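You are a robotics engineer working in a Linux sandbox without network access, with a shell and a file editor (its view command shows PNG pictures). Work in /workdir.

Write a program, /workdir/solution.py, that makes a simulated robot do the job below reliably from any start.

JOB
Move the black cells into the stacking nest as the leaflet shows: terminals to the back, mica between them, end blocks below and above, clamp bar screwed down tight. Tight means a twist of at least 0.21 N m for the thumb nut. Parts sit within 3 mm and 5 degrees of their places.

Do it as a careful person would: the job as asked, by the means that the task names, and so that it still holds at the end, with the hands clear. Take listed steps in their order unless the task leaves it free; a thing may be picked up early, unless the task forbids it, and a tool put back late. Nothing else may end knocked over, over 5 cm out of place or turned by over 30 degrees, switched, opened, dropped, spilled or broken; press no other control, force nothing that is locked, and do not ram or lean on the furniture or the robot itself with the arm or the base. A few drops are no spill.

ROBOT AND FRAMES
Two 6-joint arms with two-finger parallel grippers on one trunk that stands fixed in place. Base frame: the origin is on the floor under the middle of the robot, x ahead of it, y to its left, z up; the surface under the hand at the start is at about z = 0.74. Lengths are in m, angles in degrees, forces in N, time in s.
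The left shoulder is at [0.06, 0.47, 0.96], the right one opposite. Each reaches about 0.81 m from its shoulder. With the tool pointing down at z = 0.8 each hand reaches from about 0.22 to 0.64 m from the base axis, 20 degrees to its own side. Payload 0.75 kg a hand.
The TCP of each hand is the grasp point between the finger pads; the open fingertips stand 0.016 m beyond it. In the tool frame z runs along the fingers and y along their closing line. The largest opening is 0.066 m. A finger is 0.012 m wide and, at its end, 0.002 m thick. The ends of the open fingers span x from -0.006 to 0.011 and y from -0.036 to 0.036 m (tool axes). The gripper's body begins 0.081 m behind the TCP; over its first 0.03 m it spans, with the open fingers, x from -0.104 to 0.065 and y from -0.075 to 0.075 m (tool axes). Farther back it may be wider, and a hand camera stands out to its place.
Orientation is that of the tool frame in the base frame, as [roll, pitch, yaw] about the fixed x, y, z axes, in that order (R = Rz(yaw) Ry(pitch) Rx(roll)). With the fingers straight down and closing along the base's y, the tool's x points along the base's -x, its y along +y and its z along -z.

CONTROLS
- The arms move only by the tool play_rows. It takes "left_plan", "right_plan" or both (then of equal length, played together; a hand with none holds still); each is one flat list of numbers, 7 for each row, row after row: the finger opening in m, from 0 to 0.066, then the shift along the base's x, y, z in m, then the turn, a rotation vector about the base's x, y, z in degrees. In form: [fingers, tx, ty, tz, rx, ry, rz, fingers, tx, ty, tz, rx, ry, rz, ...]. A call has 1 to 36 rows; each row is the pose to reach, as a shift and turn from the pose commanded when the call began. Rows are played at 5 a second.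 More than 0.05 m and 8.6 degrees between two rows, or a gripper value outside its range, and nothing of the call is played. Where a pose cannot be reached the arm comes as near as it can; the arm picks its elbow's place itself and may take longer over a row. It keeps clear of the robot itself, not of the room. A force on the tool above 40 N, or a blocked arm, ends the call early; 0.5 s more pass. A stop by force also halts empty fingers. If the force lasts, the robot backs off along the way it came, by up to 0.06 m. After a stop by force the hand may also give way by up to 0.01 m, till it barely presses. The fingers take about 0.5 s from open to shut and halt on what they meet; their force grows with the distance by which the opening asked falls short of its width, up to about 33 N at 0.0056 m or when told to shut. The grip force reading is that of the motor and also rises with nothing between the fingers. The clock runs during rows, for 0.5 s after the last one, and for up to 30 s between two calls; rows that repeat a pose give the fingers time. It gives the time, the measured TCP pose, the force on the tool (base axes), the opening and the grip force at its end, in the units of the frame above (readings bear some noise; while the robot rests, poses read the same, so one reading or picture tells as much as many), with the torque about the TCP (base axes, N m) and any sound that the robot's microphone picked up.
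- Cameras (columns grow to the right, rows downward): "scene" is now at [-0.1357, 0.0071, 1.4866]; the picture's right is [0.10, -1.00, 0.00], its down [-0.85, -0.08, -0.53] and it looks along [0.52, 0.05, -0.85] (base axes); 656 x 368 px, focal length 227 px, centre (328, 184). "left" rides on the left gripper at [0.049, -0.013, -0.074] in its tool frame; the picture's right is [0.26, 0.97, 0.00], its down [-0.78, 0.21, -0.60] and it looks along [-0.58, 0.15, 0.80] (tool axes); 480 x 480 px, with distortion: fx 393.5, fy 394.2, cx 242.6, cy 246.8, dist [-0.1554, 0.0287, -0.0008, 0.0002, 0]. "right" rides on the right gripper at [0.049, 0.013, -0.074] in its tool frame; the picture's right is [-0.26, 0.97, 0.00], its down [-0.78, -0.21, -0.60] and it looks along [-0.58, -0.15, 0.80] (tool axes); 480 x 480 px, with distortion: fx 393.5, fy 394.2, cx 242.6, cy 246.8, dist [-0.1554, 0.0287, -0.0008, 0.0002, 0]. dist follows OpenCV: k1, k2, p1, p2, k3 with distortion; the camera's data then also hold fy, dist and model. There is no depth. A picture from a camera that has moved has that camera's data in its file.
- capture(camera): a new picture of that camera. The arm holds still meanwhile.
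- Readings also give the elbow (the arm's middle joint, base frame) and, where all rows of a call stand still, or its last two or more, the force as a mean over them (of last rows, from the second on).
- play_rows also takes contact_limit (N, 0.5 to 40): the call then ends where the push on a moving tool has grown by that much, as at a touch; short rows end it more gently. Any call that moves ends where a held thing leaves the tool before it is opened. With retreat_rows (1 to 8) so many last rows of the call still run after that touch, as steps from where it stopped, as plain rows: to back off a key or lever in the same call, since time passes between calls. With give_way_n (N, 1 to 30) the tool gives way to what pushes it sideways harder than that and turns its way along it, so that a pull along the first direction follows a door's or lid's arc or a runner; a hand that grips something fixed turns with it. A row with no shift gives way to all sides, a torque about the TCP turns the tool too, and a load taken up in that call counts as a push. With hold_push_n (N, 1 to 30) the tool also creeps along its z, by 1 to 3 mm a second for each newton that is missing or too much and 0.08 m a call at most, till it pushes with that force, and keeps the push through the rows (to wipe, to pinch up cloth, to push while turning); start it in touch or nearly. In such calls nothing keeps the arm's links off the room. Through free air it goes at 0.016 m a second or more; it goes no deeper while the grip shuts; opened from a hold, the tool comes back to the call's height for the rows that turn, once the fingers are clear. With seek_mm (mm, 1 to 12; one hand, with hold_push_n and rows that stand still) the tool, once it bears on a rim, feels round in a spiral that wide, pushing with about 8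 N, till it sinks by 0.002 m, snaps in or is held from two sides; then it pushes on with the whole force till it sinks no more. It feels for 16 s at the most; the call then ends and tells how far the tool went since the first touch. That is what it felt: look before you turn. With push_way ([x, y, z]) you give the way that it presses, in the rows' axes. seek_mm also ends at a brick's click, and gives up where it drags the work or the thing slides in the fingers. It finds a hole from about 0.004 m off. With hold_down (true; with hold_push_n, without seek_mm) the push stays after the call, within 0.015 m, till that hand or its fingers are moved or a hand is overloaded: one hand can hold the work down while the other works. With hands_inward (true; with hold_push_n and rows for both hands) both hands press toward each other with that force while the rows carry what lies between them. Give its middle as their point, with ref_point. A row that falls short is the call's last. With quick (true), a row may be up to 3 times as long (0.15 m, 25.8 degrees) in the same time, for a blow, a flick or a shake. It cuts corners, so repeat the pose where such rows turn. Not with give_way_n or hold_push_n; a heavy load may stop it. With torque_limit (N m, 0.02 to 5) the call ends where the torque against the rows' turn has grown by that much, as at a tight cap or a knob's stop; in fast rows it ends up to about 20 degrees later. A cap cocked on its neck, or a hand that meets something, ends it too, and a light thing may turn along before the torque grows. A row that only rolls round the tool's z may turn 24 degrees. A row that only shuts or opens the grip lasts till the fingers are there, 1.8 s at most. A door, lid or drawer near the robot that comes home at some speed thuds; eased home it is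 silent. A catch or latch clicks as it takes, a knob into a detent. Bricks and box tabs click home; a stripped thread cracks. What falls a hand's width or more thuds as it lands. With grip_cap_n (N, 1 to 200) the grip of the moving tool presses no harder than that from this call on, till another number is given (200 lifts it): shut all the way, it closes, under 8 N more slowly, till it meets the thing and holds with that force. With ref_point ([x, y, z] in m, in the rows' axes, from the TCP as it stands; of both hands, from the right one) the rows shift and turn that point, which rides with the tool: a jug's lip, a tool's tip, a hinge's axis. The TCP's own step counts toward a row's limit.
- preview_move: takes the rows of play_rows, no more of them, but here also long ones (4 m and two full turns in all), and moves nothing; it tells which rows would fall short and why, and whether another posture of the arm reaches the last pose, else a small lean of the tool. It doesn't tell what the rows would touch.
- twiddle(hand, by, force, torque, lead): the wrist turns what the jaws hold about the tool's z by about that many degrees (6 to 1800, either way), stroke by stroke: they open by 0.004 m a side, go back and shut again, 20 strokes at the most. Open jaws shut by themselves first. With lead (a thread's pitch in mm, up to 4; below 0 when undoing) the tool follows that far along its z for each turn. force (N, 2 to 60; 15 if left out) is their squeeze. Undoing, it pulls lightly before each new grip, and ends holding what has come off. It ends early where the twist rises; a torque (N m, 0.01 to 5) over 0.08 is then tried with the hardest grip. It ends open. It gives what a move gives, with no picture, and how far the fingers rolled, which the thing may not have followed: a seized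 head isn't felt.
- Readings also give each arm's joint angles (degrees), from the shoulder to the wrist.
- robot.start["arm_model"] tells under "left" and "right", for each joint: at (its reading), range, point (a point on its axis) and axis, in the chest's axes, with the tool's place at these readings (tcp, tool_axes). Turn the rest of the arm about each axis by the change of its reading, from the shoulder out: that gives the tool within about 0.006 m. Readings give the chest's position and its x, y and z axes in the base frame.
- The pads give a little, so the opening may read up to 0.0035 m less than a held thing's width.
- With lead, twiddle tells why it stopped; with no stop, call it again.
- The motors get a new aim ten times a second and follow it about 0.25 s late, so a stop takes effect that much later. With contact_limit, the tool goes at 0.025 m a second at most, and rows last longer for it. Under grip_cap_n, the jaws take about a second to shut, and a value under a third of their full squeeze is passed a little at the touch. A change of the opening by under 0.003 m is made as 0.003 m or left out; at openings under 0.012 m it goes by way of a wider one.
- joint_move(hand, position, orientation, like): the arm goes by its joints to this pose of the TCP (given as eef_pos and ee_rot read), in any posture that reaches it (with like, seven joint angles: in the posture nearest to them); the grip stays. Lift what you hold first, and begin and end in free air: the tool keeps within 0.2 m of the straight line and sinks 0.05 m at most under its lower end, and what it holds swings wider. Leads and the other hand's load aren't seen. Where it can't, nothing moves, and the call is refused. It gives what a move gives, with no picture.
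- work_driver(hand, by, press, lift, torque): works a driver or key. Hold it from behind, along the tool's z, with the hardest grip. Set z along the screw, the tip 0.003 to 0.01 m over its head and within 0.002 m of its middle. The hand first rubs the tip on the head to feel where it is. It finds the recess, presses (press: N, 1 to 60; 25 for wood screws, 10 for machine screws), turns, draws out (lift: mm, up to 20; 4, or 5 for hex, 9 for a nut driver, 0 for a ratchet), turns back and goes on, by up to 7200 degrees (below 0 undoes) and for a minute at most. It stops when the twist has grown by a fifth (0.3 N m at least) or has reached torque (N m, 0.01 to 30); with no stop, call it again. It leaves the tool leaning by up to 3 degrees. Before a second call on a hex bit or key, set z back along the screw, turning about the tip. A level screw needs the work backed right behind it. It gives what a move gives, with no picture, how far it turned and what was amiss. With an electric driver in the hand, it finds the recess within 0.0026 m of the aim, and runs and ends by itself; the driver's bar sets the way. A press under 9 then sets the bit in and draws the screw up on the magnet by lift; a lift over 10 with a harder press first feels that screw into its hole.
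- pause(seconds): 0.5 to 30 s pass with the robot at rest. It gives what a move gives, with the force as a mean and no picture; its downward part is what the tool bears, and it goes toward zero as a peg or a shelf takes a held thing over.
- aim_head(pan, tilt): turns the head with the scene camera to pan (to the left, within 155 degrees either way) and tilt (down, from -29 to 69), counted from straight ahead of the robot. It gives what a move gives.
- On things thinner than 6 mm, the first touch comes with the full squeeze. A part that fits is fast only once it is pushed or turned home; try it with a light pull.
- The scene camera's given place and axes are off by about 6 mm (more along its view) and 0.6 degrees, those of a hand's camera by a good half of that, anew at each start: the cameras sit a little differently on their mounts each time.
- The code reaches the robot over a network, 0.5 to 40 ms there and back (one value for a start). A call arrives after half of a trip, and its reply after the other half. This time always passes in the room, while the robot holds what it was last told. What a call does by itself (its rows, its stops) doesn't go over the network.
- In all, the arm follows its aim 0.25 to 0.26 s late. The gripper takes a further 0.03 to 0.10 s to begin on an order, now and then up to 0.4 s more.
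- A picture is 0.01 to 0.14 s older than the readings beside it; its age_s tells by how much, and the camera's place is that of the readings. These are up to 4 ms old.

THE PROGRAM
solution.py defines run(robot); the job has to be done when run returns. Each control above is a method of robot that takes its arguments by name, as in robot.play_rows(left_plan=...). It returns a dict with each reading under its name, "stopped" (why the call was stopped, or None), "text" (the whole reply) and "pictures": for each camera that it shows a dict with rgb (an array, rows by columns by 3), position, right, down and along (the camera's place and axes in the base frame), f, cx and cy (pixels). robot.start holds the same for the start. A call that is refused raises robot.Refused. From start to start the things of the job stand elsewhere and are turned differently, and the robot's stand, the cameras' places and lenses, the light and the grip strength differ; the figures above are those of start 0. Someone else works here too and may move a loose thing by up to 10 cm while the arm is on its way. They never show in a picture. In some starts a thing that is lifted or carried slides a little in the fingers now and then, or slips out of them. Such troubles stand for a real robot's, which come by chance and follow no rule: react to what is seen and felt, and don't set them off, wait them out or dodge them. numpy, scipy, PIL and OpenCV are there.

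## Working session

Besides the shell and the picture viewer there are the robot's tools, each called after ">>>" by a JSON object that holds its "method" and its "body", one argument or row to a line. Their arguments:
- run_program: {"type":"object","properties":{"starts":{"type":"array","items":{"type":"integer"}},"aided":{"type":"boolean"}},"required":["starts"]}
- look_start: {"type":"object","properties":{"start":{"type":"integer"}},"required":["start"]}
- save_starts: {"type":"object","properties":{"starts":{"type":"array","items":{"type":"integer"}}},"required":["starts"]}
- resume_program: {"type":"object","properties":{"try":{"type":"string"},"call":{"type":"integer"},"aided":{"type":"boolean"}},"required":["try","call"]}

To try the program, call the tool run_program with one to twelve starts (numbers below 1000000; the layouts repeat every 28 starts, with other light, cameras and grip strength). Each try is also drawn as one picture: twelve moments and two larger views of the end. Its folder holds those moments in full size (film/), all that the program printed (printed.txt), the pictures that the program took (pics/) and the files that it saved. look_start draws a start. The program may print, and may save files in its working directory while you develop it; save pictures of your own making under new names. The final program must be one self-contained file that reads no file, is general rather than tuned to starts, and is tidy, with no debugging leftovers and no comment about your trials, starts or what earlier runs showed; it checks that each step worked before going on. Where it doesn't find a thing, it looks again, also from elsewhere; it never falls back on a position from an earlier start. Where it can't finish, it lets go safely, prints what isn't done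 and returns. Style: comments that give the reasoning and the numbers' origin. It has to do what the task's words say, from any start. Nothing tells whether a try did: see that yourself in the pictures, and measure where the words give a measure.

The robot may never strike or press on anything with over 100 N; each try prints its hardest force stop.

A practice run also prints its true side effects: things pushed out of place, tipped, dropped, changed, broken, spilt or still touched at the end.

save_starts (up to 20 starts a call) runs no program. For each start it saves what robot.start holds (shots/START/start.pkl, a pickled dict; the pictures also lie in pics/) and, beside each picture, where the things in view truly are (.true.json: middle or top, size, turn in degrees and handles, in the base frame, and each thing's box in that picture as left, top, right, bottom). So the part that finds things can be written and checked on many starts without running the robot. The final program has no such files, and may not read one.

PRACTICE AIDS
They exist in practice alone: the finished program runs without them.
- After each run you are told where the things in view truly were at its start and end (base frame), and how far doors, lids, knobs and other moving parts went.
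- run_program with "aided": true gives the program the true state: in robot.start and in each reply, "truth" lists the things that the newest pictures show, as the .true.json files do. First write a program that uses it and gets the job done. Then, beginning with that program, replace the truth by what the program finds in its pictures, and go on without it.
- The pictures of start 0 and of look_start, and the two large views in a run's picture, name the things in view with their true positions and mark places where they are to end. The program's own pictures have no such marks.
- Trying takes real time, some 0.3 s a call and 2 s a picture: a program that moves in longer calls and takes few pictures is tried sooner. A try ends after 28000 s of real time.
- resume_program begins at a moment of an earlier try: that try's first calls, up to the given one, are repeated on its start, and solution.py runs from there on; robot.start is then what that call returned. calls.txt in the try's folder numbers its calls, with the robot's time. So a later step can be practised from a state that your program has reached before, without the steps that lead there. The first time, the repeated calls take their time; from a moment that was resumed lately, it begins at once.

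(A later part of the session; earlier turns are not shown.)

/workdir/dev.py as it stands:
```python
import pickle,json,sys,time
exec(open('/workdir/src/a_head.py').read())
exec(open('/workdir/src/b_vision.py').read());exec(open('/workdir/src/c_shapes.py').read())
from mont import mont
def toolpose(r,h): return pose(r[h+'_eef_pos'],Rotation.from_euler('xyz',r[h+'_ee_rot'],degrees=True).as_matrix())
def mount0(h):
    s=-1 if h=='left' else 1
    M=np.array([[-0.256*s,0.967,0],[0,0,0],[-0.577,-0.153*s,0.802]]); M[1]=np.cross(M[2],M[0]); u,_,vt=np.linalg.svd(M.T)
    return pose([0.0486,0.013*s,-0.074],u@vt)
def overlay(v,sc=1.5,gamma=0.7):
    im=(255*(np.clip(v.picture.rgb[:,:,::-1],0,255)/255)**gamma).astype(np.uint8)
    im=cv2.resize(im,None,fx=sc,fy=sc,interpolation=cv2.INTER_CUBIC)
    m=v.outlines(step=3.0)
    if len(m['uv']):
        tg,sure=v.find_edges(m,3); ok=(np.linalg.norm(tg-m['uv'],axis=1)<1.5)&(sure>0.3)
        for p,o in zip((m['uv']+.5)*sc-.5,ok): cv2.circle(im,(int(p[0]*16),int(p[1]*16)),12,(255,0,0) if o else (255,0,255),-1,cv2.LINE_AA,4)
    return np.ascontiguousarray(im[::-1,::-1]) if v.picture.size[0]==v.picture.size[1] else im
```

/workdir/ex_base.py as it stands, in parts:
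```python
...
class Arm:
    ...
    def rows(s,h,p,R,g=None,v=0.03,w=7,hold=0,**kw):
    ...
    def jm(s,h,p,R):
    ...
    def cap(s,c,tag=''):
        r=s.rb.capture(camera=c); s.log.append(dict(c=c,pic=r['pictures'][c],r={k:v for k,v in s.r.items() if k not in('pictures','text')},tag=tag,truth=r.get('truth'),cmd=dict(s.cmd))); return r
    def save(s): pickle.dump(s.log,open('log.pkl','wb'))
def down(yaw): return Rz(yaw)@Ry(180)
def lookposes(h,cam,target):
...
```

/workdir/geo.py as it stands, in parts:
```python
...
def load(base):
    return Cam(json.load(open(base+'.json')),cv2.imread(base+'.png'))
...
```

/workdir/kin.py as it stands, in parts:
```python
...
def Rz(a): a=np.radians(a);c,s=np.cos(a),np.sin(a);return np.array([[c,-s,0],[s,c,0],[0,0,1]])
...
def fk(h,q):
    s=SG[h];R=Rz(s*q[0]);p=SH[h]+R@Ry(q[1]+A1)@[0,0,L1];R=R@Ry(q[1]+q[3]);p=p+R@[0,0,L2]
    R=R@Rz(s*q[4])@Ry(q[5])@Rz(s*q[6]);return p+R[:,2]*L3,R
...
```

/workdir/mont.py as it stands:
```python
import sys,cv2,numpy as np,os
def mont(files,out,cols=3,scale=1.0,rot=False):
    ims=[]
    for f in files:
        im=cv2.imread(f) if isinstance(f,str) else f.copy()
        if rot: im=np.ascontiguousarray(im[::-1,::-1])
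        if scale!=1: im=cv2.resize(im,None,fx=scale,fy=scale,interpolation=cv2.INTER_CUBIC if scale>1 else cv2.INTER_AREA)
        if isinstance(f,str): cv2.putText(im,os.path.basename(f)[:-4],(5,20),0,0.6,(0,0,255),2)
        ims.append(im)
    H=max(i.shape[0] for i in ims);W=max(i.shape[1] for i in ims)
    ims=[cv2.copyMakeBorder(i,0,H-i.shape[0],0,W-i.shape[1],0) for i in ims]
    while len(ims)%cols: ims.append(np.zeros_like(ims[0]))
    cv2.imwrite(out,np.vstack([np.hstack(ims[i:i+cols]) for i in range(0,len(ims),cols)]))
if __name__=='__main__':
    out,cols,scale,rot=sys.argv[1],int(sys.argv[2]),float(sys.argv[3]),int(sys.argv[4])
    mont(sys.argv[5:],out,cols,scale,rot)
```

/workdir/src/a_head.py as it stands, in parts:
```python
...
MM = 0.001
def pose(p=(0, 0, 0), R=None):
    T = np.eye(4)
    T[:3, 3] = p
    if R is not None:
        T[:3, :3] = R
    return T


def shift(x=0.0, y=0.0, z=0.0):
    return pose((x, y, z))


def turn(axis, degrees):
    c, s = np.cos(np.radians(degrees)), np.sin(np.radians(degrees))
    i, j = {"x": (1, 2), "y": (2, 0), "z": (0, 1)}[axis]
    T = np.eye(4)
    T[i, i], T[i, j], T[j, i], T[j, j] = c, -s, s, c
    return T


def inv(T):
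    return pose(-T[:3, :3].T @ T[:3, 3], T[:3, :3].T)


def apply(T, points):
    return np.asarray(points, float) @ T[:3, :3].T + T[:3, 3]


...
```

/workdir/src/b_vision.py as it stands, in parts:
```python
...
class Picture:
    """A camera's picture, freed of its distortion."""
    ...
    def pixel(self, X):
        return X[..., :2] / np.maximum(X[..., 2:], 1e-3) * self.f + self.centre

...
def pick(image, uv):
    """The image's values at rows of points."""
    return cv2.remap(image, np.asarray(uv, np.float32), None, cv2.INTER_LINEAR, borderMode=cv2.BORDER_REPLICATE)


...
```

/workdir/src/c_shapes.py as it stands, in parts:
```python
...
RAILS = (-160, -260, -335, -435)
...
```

View /workdir/tmp/a.png

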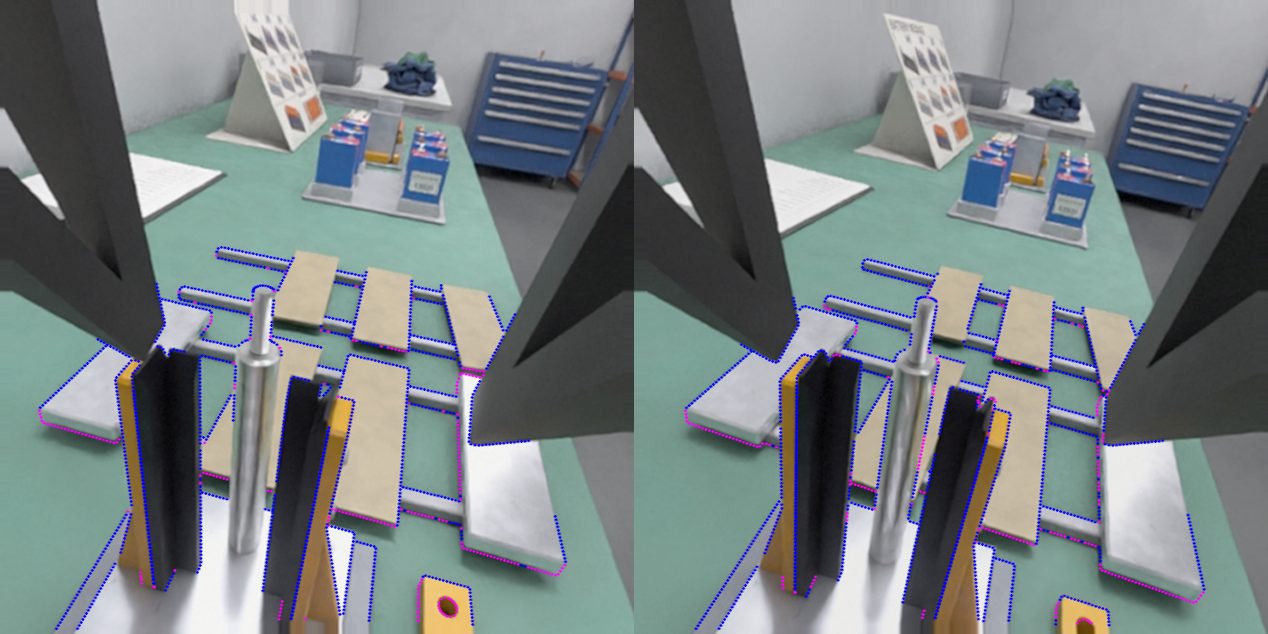

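```bash
cd /workdir; cat > src/d_reach.py <<'E'


# ---------------------------------------------------------------------------
# Reach and room. An arm's six angles are: swing of the shoulder, slope of the
# upper arm from the vertical, bend of the elbow, and the wrist's roll, pitch and
# roll. Lengths and ranges are those of robot.start["arm_model"].
# ---------------------------------------------------------------------------
UPPER_ARM, FOREARM, HAND = 0.3059, 0.3, 0.1997
LOWEST = np.array([-150, -60, 11, -172, 15, -172])      # the controller straightens the elbow to 10 degrees only
HIGHEST = np.array([150, 80, 150, 172, 123, 172])


def turns(axis, degrees):
    """Rotation matrices about one axis for an array of angles."""
    return Rotation.from_rotvec(np.radians(np.reshape(degrees, (-1, 1))) * np.eye(3)["xyz".index(axis)]).as_matrix()


def poses(p, R):
    T = np.tile(np.eye(4), (len(R), 1, 1))
    T[:, :3, :3], T[:, :3, 3] = R, p
    return T


def forward(shoulder, q):
    """Tool poses, and poses of the forearm at the wrist, for rows of angles."""
    q = np.atleast_2d(q)
    swing = turns("z", q[:, 0])
    fore = swing @ turns("y", q[:, 1] + q[:, 2])
    wrist = shoulder + UPPER_ARM * (swing @ turns("y", q[:, 1]))[:, :, 2] + FOREARM * fore[:, :, 2]
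    R = fore @ turns("z", q[:, 3]) @ turns("y", q[:, 4]) @ turns("z", q[:, 5])
    return poses(wrist + HAND * R[:, :, 2], R), poses(wrist, fore)


def backward(shoulder, T):
    """Rows of angles for tool poses, elbow up. Out of reach, the elbow comes out straight."""
    T = np.reshape(T, (-1, 4, 4))
    w = T[:, :3, 3] - HAND * T[:, :3, 2] - shoulder
    bend = np.arccos(np.clip(((w ** 2).sum(1) - UPPER_ARM ** 2 - FOREARM ** 2) / (2 * UPPER_ARM * FOREARM), -1, 1))
    slope = (np.arctan2(np.hypot(w[:, 0], w[:, 1]), w[:, 2])
             - np.arctan2(FOREARM * np.sin(bend), UPPER_ARM + FOREARM * np.cos(bend)))
    q = np.degrees([np.arctan2(w[:, 1], w[:, 0]), slope, bend])
    M = (turns("z", q[0]) @ turns("y", q[1] + q[2])).transpose(0, 2, 1) @ T[:, :3, :3]
    wrist = [np.arctan2(M[:, 1, 2], M[:, 0, 2]), np.arccos(np.clip(M[:, 2, 2], -1, 1)), np.arctan2(M[:, 2, 1], -M[:, 2, 0])]
    return np.vstack([q, np.degrees(wrist)]).T


class Boxes:
    """Boxes for the check of room: their poses and half sizes."""

    def __init__(self, T=(), half=()):
        self.T, self.half = np.reshape(T, (-1, 4, 4)), np.reshape(half, (-1, 3))

    @classmethod
    def of(cls, *ranges):
        """From ranges of x, y and z in mm."""
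        ranges = np.array(ranges, float) * MM
        return cls([pose(r.mean(1)) for r in ranges], abs(ranges[:, :, 1] - ranges[:, :, 0]) / 2)

    def at(self, T):
        return Boxes(T @ self.T, self.half)

    def __add__(self, other):
        return Boxes(np.concatenate([self.T, other.T]), np.concatenate([self.half, other.half]))


def gaps(T, moving, fixed, far=0.03):
    """The least distance, up to far, between boxes carried to each pose T and fixed ones; below 0 they overlap."""
    A = (np.reshape(T, (-1, 1, 4, 4)) @ moving.T)
    least = np.full(len(A), far)
    if not len(fixed.T):
        return least
    span_a = (abs(A[..., :3, :3]) @ moving.half[:, :, None])[..., 0]
    span_b = (abs(fixed.T[:, :3, :3]) @ fixed.half[:, :, None])[..., 0]
    near = np.ones(A.shape[:2] + (len(fixed.T),), bool)
    for k in range(3):
        near &= abs(A[:, :, None, k, 3] - fixed.T[:, k, 3]) < span_a[:, :, None, k] + span_b[:, k] + far
    n, i, j = np.nonzero(near)
    # Two boxes are apart along one of 15 axes: their own, and those across an edge of each.
    back = A[n, i, :3, :3].transpose(0, 2, 1)
    R, t = back @ fixed.T[j, :3, :3], back @ (fixed.T[j, :3, 3:] - A[n, i, :3, 3:])
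    theirs = R.transpose(0, 2, 1)
    across = np.cross(np.eye(3)[:, None], theirs[:, None]).reshape(-1, 9, 3)
    axes = np.concatenate([np.broadcast_to(np.eye(3), R.shape), theirs, across], 1)
    apart = (abs(axes @ t) - abs(axes) @ moving.half[i, :, None] - abs(axes @ R) @ fixed.half[j, :, None])[..., 0]
    length = np.linalg.norm(axes, axis=2)
    np.minimum.at(least, n, np.where(length > 1e-3, apart / (length + 1e-9), -1).max(1, initial=-1))
    return least


def hand_boxes(side, opening):
    """The hand in its tool frame, as the other hand's camera measured it.

    The last 6 mm of the fingers are left out: they are meant to come close to things."""
    half = opening / 2 / MM
    steps = (((-5, 11), (1, 6), (0, 10)), ((-10, 14), (2, 12), (-12, 0)), ((-16, 18), (3, 20), (-27, -12)),
             ((-27, 27), (5, 26), (-50, -27)), ((-19, 19), (5, 26), (-72, -50)))
    fingers = [(x, (s * (half + y[0]), s * (half + y[1])), z) for x, y, z in steps for s in (-1, 1)]
    body = Boxes.of(*fingers, ((-19, 19), (-75, 75), (-97, -72)), ((-38, 24), (-24, 24), (-135, -81)),
                    ((-28, 28), (-28, 28), (-228, -135)), ((19, 50), (-side * 20, -side * 6), (-98, -80)))
    housing = Boxes.of(((-24, 45), (-23, 23), (-13, 13))).at(shift(-85 * MM, 0, -113 * MM) @ turn("y", 25))
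    camera = Boxes.of(((-8, 8), (-side * 26, -side * 3), (-8, 8))).at(shift(54 * MM, 0, -80 * MM) @ turn("y", -36))
    return body + housing + camera


def fixture_boxes():
    """What stands fixed on the bench. The last box keeps the hands off the leaflet behind the nest."""
    ranges = [((-600, 600), (-900, 900), (-50, 0)), ((-69, 69), (-121, 123), (0, 9)),
              ((-152, 129), (123, 462), (0, 9)), ((-55, 55), (-117, 117), (0, 22))]
    for sx, sy in itertools.product((-1, 1), repeat=2):
        ranges += [((sx * 27, sx * 38.5), (sy * 63.4, sy * 80), (22, 151)), ((sx * 16.4, sx * 27), (sy * 74.7, sy * 80), (22, 151)),
                   ((sx * 38, sx * 52), (sy * 69, sy * 74), (22, 70))]
    for y in (-97, 97):
        ranges += [((-8, 8), (y - 8.5, y + 8.5), (22, 145)), ((-4, 4), (y - 4, y + 4), (145, 171))]
    ranges += [((-119, 105), (y + s * 53, y + s * 80), (0, 18)) for y in (207, 380) for s in (-1, 1)]
    ranges += [((-170, 145), (y - 4.5, y + 4.5), (0, 10)) for y in RAILS]
    return Boxes.of(*ranges, ((215, 500), (-90, 300), (0, 260)))


FIXTURE_BOXES = fixture_boxes()
FOREARM_BOX = Boxes.of(((-30, 30), (-30, 30), (-300, 25)))
TIP = np.array([4, 0, 15.7]) * MM       # between the fingers' ends, in the tool's frame
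E
sed -i "s#exec(open('/workdir/src/c_shapes.py').read())#exec(open('/workdir/src/c_shapes.py').read());exec(open('/workdir/src/d_reach.py').read())#" dev.py
cat > pl1.py <<'E'
from dev import *
np.set_printoptions(linewidth=200,suppress=True,precision=1)
DOWN=np.array([[0,1,0],[1,0,0],[0,0,-1.]])
def grips(flips,leans,alongs,tilts,skews,depth):
    P=np.array(list(itertools.product(flips,leans,alongs,tilts,skews)),float)
    R=turns('z',P[:,4])@turns('y',P[:,3])@turns('z',P[:,0])@turns('x',-P[:,1])@DOWN
    tip=np.c_[0*P[:,2],P[:,2]*MM*np.cos(np.radians(P[:,0])),0*P[:,2]+depth]
    return P,poses(tip-R@TIP,R)
for nest,side in(((0.53,0),1),((0.48,0.05),-1),((0.53,0.1),1),((0.43,0.1),-1),((0.48,.05),1),((0.48,.15),1)):
  sh=np.array([0.06,0.47*side,0.96]); B=shift(*nest,0.74); obs=FIXTURE_BOXES.at(B); hb=hand_boxes(side,0.06)
  print(nest,side)
  for alongs in((-18,0,18),(-45,-35)):
   for tilt,skew in((0,0),(5,0),(8,0),(5,5),(5,10),(8,10),(8,15)):
    P,G=grips([0 if side>0 else 180],range(0,61,3),alongs,[-tilt],[skew*side],-0.003)
    zs=np.arange(165,27,-4)*MM   # part centre
    T=np.array([B@shift(z=z)@G for z in zs]); q=backward(sh,T); _,fore=forward(sh,q)
    g=np.minimum(gaps(T,hb,obs),gaps(fore,FOREARM_BOX,obs)).reshape(len(zs),-1); e=q[:,2].reshape(len(zs),-1)
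    ok=np.cumprod((g>0.003)&(e>17),0); n=ok.sum(0)
    gm=np.where(ok,g,1).min(0); em=np.where(ok,e,99).min(0)
    i=np.argmax(n+np.minimum(gm*30,0.3)+np.minimum(em,30)/100)
    print('   ',alongs,tilt,skew,'lowest',None if n[i]==0 else round(zs[n[i]-1]*1000),P[i],round(gm[i]*1000,1),round(em[i],1))
E
time python3 pl1.py
```

```text
(0.53, 0) 1
    (-18, 0, 18) 0 0 lowest 129 [ 0. 30. 18.  0.  0.] 3.8 17.2
    (-18, 0, 18) 5 0 lowest 105 [ 0. 30.  0. -5.  0.] 3.3 19.7
    (-18, 0, 18) 8 0 lowest 105 [ 0. 30.  0. -8.  0.] 3.9 26.9
    (-18, 0, 18) 5 5 lowest 109 [ 0. 33.  0. -5.  5.] 4.4 31.1
    (-18, 0, 18) 5 10 lowest 109 [ 0. 27.  0. -5. 10.] 4.9 22.0
    (-18, 0, 18) 8 10 lowest 105 [ 0. 24.  0. -8. 10.] 4.2 19.8
    (-18, 0, 18) 8 15 lowest 105 [ 0. 24.  0. -8. 15.] 5.1 22.0
    (-45, -35) 0 0 lowest 137 [  0.  45. -35.   0.   0.] 6.4 19.4
    (-45, -35) 5 0 lowest 129 [  0.  39. -35.  -5.   0.] 6.8 17.8
    (-45, -35) 8 0 lowest 121 [  0.  36. -35.  -8.   0.] 3.0 18.4
    (-45, -35) 5 5 lowest 121 [  0.  36. -35.  -5.   5.] 5.4 18.1
    (-45, -35) 5 10 lowest 49 [  0.  36. -45.  -5.  10.] 4.3 17.4
    (-45, -35) 8 10 lowest 49 [  0.  36. -45.  -8.  10.] 4.4 23.4
    (-45, -35) 8 15 lowest 33 [  0.  33. -45.  -8.  15.] 3.9 18.7
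(0.48, 0.05) -1
    (-18, 0, 18) 0 0 lowest 129 [180.  30.  18.   0.   0.] 3.8 23.7
    (-18, 0, 18) 5 0 lowest 105 [180.  30.   0.  -5.   0.] 3.3 23.0
    (-18, 0, 18) 8 0 lowest 105 [180.  30.   0.  -8.   0.] 3.9 28.8
    (-18, 0, 18) 5 5 lowest 109 [180.  33.   0.  -5.  -5.] 4.4 33.2
    (-18, 0, 18) 5 10 lowest 109 [180.  27.   0.  -5. -10.] 4.9 22.6
    (-18, 0, 18) 8 10 lowest 105 [180.  24.   0.  -8. -10.] 4.2 18.4
    (-18, 0, 18) 8 15 lowest 105 [180.  24.   0.  -8. -15.] 5.1 19.8
    (-45, -35) 0 0 lowest 129 [180.  42. -35.   0.   0.] 3.8 17.5
    (-45, -35) 5 0 lowest 129 [180.  39. -35.  -5.   0.] 6.8 20.8
    (-45, -35) 8 0 lowest 121 [180.  36. -35.  -8.   0.] 3.0 19.7
    (-45, -35) 5 5 lowest 121 [180.  36. -35.  -5.  -5.] 5.4 19.2
    (-45, -35) 5 10 lowest 117 [180.  36. -35.  -5. -10.] 3.0 24.1
    (-45, -35) 8 10 lowest 49 [180.  36. -45.  -8. -10.] 4.4 21.5
    (-45, -35) 8 15 lowest 45 [180.  36. -45.  -8. -15.] 3.1 24.3
(0.53, 0.1) 1
    (-18, 0, 18) 0 0 lowest 81 [ 0.  6. 18.  0.  0.] 4.0 19.5
    (-18, 0, 18) 5 0 lowest 57 [  0.   9. -18.  -5.   0.] 5.7 20.0
    (-18, 0, 18) 8 0 lowest 57 [  0.   9. -18.  -8.   0.] 5.7 27.9
    (-18, 0, 18) 5 5 lowest 53 [  0.  12. -18.  -5.   5.] 3.3 27.9
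    (-18, 0, 18) 5 10 lowest 53 [  0.  12. -18.  -5.  10.] 4.2 28.9
    (-18, 0, 18) 8 10 lowest 53 [  0.  12. -18.  -8.  10.] 4.0 34.0
    (-18, 0, 18) 8 15 lowest 49 [  0.  15. -18.  -8.  15.] 3.3 39.5
    (-45, -35) 0 0 lowest 29 [  0.  30. -45.   0.   0.] 5.4 34.7
    (-45, -35) 5 0 lowest 33 [  0.  30. -45.  -5.   0.] 6.3 42.4
    (-45, -35) 8 0 lowest 33 [  0.  30. -45.  -8.   0.] 4.4 46.4
    (-45, -35) 5 5 lowest 29 [  0.  24. -35.  -5.   5.] 3.2 41.0
    (-45, -35) 5 10 lowest 29 [  0.  24. -35.  -5.  10.] 3.2 43.1
    (-45, -35) 8 10 lowest 33 [  0.  30. -45.  -8.  10.] 4.4 51.2
    (-45, -35) 8 15 lowest 33 [  0.  27. -35.  -8.  15.] 4.9 51.8
(0.43, 0.1) -1
    (-18, 0, 18) 0 0 lowest 129 [180.  30.  18.   0.   0.] 3.8 21.4
    (-18, 0, 18) 5 0 lowest 105 [180.  30.   0.  -5.   0.] 3.3 17.3
    (-18, 0, 18) 8 0 lowest 105 [180.  30.   0.  -8.   0.] 3.9 23.7
    (-18, 0, 18) 5 5 lowest 109 [180.  33.   0.  -5.  -5.] 4.4 29.4
    (-18, 0, 18) 5 10 lowest 113 [180.  33.   0.  -5. -10.] 3.6 31.9
    (-18, 0, 18) 8 10 lowest 109 [180.  27.   0.  -8. -10.] 3.9 19.0
    (-18, 0, 18) 8 15 lowest 109 [180.  27.   0.  -8. -15.] 4.8 19.9
    (-45, -35) 0 0 lowest 137 [180.  45. -35.   0.   0.] 6.4 21.9
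    (-45, -35) 5 0 lowest 133 [180.  42. -35.  -5.   0.] 5.4 22.9
    (-45, -35) 8 0 lowest 129 [180.  39. -35.  -8.   0.] 5.3 20.6
    (-45, -35) 5 5 lowest 125 [180.  39. -35.  -5.  -5.] 3.7 20.5
    (-45, -35) 5 10 lowest 125 [180.  39. -35.  -5. -10.] 5.0 24.5
    (-45, -35) 8 10 lowest 121 [180.  36. -35.  -8. -10.] 6.0 19.3
    (-45, -35) 8 15 lowest 57 [180.  39. -45.  -8. -15.] 4.7 22.4
(0.48, 0.05) 1
    (-18, 0, 18) 0 0 lowest 77 [  0.  12. -18.   0.   0.] 5.0 18.5
    (-18, 0, 18) 5 0 lowest 57 [  0.   9. -18.  -5.   0.] 5.7 23.7
    (-18, 0, 18) 8 0 lowest 57 [  0.   9. -18.  -8.   0.] 5.7 30.0
    (-18, 0, 18) 5 5 lowest 53 [  0.  12. -18.  -5.   5.] 3.3 31.0
    (-18, 0, 18) 5 10 lowest 53 [  0.  12. -18.  -5.  10.] 4.2 31.6
    (-18, 0, 18) 8 10 lowest 53 [  0.  12. -18.  -8.  10.] 4.0 35.7
    (-18, 0, 18) 8 15 lowest 49 [  0.  15. -18.  -8.  15.] 3.3 41.1
    (-45, -35) 0 0 lowest 29 [  0.  30. -45.   0.   0.] 5.4 40.3
    (-45, -35) 5 0 lowest 33 [  0.  30. -45.  -5.   0.] 6.3 46.5
    (-45, -35) 8 0 lowest 33 [  0.  30. -45.  -8.   0.] 4.4 49.9
    (-45, -35) 5 5 lowest 29 [  0.  24. -35.  -5.   5.] 3.2 44.3
    (-45, -35) 5 10 lowest 29 [  0.  24. -35.  -5.  10.] 3.2 45.9
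    (-45, -35) 8 10 lowest 33 [  0.  30. -45.  -8.  10.] 4.4 53.6
    (-45, -35) 8 15 lowest 33 [  0.  27. -35.  -8.  15.] 4.9 53.7
(0.48, 0.15) 1
    (-18, 0, 18) 0 0 lowest 57 [  0.   9. -18.   0.   0.] 5.7 52.4
    (-18, 0, 18) 5 0 lowest 57 [  0.   9. -18.  -5.   0.] 5.7 58.3
    (-18, 0, 18) 8 0 lowest 57 [  0.   9. -18.  -8.   0.] 5.7 61.6
    (-18, 0, 18) 5 5 lowest 53 [  0.  12. -18.  -5.   5.] 3.3 61.5
    (-18, 0, 18) 5 10 lowest 53 [  0.  12. -18.  -5.  10.] 4.2 62.0
    (-18, 0, 18) 8 10 lowest 53 [  0.  12. -18.  -8.  10.] 4.0 64.7
    (-18, 0, 18) 8 15 lowest 49 [  0.  15. -18.  -8.  15.] 3.3 67.9
    (-45, -35) 0 0 lowest 29 [  0.  30. -45.   0.   0.] 5.4 64.9
    (-45, -35) 5 0 lowest 33 [  0.  30. -45.  -5.   0.] 6.3 69.5
    (-45, -35) 8 0 lowest 33 [  0.  30. -45.  -8.   0.] 4.4 72.2
    (-45, -35) 5 5 lowest 29 [  0.  24. -35.  -5.   5.] 3.2 68.7
    (-45, -35) 5 10 lowest 29 [  0.  24. -35.  -5.  10.] 3.2 70.1
    (-45, -35) 8 10 lowest 33 [  0.  30. -45.  -8.  10.] 4.4 75.6
    (-45, -35) 8 15 lowest 33 [  0.  27. -35.  -8.  15.] 4.9 76.0
real	0m8.674s
user	0m7.430s
sys	0m1.112s
```

```bash
cd /workdir; cat > t1.py <<'E'
from dev import *
L=pickle.load(open('runs/005_start13/log.pkl','rb'))
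ims=[]
for i in range(17,len(L)):
    l=L[i];print(i,l['c'],l['r']['left_joint angles'])
    a=l['pic']['rgb'][::-1,::-1,::-1]; ims.append((255*(a/255.)**0.55).astype(np.uint8))
mont(ims,'tmp/a.png',4,0.9)
E
python3 t1.py
```

```text
17 right [52.3, 17.0, 0.0, 70.5, -0.1, 93.8, -37.8]
18 scene [52.3, 17.0, 0.0, 70.5, -0.1, 93.8, -37.8]
19 right [52.3, 17.0, 0.0, 70.4, 0.0, 93.8, 6.8]
20 scene [52.3, 17.0, 0.0, 70.4, 0.0, 93.8, 6.8]
21 right [52.3, 17.0, 0.0, 70.4, 0.0, 93.8, 52.0]
22 scene [52.3, 17.0, 0.0, 70.4, 0.0, 93.8, 52.0]
23 right [52.3, 17.0, 0.0, 70.4, 0.1, 93.8, 112.1]
24 scene [52.3, 17.0, 0.0, 70.4, 0.1, 93.8, 112.1]
```

View /workdir/tmp/a.png

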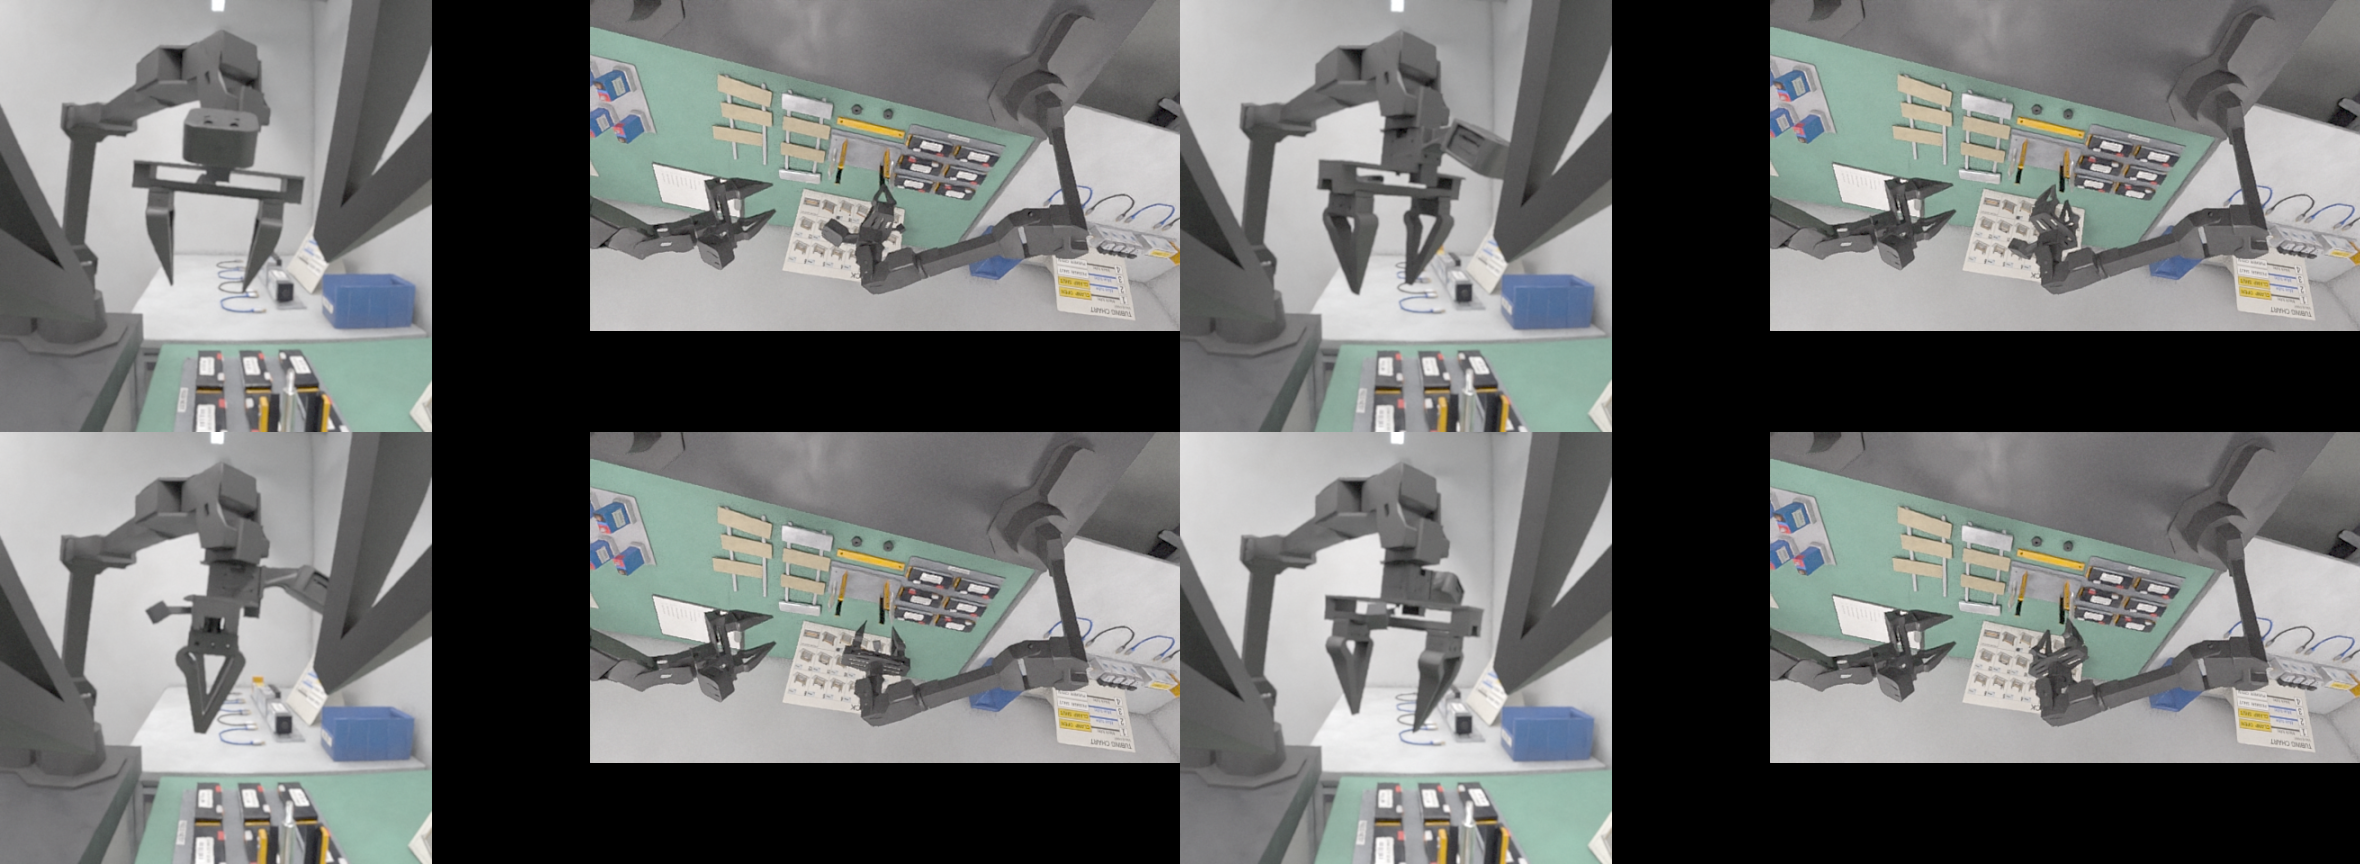

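```bash
cd /workdir; cat > ex4.py <<'E'
def run(robot):
    A=Arm(robot)
    A.jm('right',np.array([0.25,-0.35,1.08]),down(0))
    first=True
    for q5,q7 in((0,0),(90,0),(-90,0),(0,90)):
        q=np.array([50,10,0,80,q5,20,q7.__float__()]); p,R=fk('left',q)
        A.jm('left',p,R)
        if first:
            c=p-R[:,2]*0.15; side=Rz(-50)@[0,-1,0]
            o=lookposes('right',c+0.2*side,c)
            o.sort(key=lambda x:abs(x[2][6])+abs(x[2][4])); A.jm('right',o[0][0],o[0][1]); first=False
        A.rows('left',*A.cmd['left'],hold=1)
        A.cap('right')
    A.save()
E
cat kin.py ex_base.py ex4.py > solution.py
```

```text
(no output)
```

>>> {"method": "run_program", "body": {
  "starts": [13],
  "aided": true
}}

```text
start 13: the program ran to its end; ended at 19 s after 14 calls; force stops 0; side effects: none; picture: runs/007_start13/film.png
truly, at the start (base frame, m): end block middle [0.294, -0.105, 0.756], turned -90.0 degrees; black cell middle [0.335, 0.307, 0.763], turned -90.0 degrees; mica strip middle [0.297, -0.287, 0.751], turned -96.0 degrees; black cell middle [0.421, 0.307, 0.763], turned 90.0 degrees; mica strip middle [0.376, -0.102, 0.751], turned -91.0 degrees; black cell middle [0.515, 0.307, 0.763], turned -90.0 degrees; mica strip middle [0.375, -0.285, 0.751], turned -90.0 degrees; black cell middle [0.335, 0.48, 0.763], turned -90.0 degrees; mica strip middle [0.481, -0.106, 0.751], turned -91.0 degrees; black cell middle [0.425, 0.48, 0.763], turned -90.0 degrees; mica strip middle [0.467, -0.317, 0.75], turned -91.0 degrees; black cell middle [0.511, 0.48, 0.763], turned 90.0 degrees; end block middle [0.595, -0.108, 0.752], turned -85.0 degrees; clamp bar middle [0.323, 0.1, 0.746], turned -90.0 degrees; thumb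 nut middle [0.261, 0.139, 0.749], turned -12.0 degrees; thumb nut middle [0.27, 0.042, 0.749], turned -98.0 degrees
truly, at the end (base frame, m): end block middle [0.294, -0.105, 0.756], turned -90.0 degrees; black cell middle [0.335, 0.307, 0.763], turned -90.0 degrees; mica strip middle [0.297, -0.287, 0.751], turned -96.0 degrees; black cell middle [0.421, 0.307, 0.763], turned 90.0 degrees; mica strip middle [0.376, -0.102, 0.751], turned -91.0 degrees; black cell middle [0.515, 0.307, 0.763], turned -90.0 degrees; mica strip middle [0.375, -0.285, 0.751], turned -90.0 degrees; black cell middle [0.335, 0.48, 0.763], turned -90.0 degrees; mica strip middle [0.481, -0.106, 0.751], turned -91.0 degrees; black cell middle [0.425, 0.48, 0.763], turned -90.0 degrees; mica strip middle [0.467, -0.317, 0.75], turned -91.0 degrees; black cell middle [0.511, 0.48, 0.763], turned 90.0 degrees; end block middle [0.595, -0.108, 0.752], turned -85.0 degrees; clamp bar middle [0.323, 0.1, 0.746], turned -90.0 degrees; thumb nut middle [0.261, 0.139, 0.749], turned -12.0 degrees; thumb nut middle [0.27, 0.042, 0.749], turned -98.0 degrees
jm right 1.6 [ 0.25 -0.35  1.08] [ 1.1  1.9 -2.7] [-0.3  0.4  0.2] None
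jm left 3.7 [0.445 0.011 1.177] [  0.9   1.5 -12.8] [1.1 1.2 0.2] None
jm right 5.6 [0.268 0.05  1.225] [  0.5   0.2 -12. ] [-1.5  0.7  0.1] None
jm left 9.0 [ 0.393 -0.033  1.245] [  0.9  -1.3 -11.4] [ 1.2  0.7 -0.2] None
jm left 14.2 [0.497 0.055 1.245] [ 0.6 -2.8 -7. ] [ 0.2  0.9 -0.2] None
jm left 17.6 [0.445 0.011 1.177] [ 0.5 -1.2 -8.9] [ 1.   0.4 -0.2] None
```

```bash
cd /workdir; cat > t1.py <<'E'
from dev import *
import kin
L=pickle.load(open('runs/007_start13/log.pkl','rb'))
ims=[]
for l in L:
    pic=Picture(l['pic']); T=toolpose(l['r'],'left'); q=l['r']['left_joint angles']; print(q)
    W=T@turn('z',q[6])   # undo the roll (left: R has Rz(-q7))
    eye=apply(inv(W),pic.T[:3,3]); print(eye)
    ax=1 if abs(eye[0])>abs(eye[1]) else 0
    z,u=np.meshgrid(np.arange(-270,30,0.4),np.arange(-110,110,0.4))
    P=np.zeros(z.shape+(3,)); P[...,2]=z; P[...,ax]=u
    uv=pic.pixel(apply(inv(pic.T)@W,P*MM))
    a=pick(pic.rgb,uv)[...,::-1]; a=(255*(np.clip(a,0,255)/255.)**0.5).astype(np.uint8).copy()
    for zz in range(-260,30,20):
        X=int((zz+270)/.4); cv2.line(a,(X,0),(X,549),(0,0,255) if zz in(-200,0) else (0,200,255),1); cv2.putText(a,str(zz),(X+2,12),0,.4,(255,0,0))
    for uu in range(-100,110,20):
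        Y=int((uu+110)/.4); cv2.line(a,(0,Y),(749,Y),(0,0,255) if uu==0 else (0,200,255),1); cv2.putText(a,'xy'[ax]+str(uu),(2,Y-2),0,.4,(255,0,0))
    ims.append(a)
mont(ims,'tmp/a.png',2)
E
python3 t1.py
```

```text
[49.9, 10.5, 0.0, 80.7, 0.2, 20.3, -0.4]
[ 0.00276231 -0.20014717 -0.15053335]
[49.9, 10.5, 0.0, 80.6, 89.0, 20.3, 0.8]
[ 0.17173673  0.01565819 -0.08803571]
[50.1, 10.6, 0.0, 80.0, -88.8, 19.9, -1.0]
[-0.2012232  -0.02544414 -0.22446449]
[50.0, 10.6, 0.0, 80.3, 0.2, 20.1, 89.5]
[ 0.00386529 -0.19827288 -0.150791  ]
```

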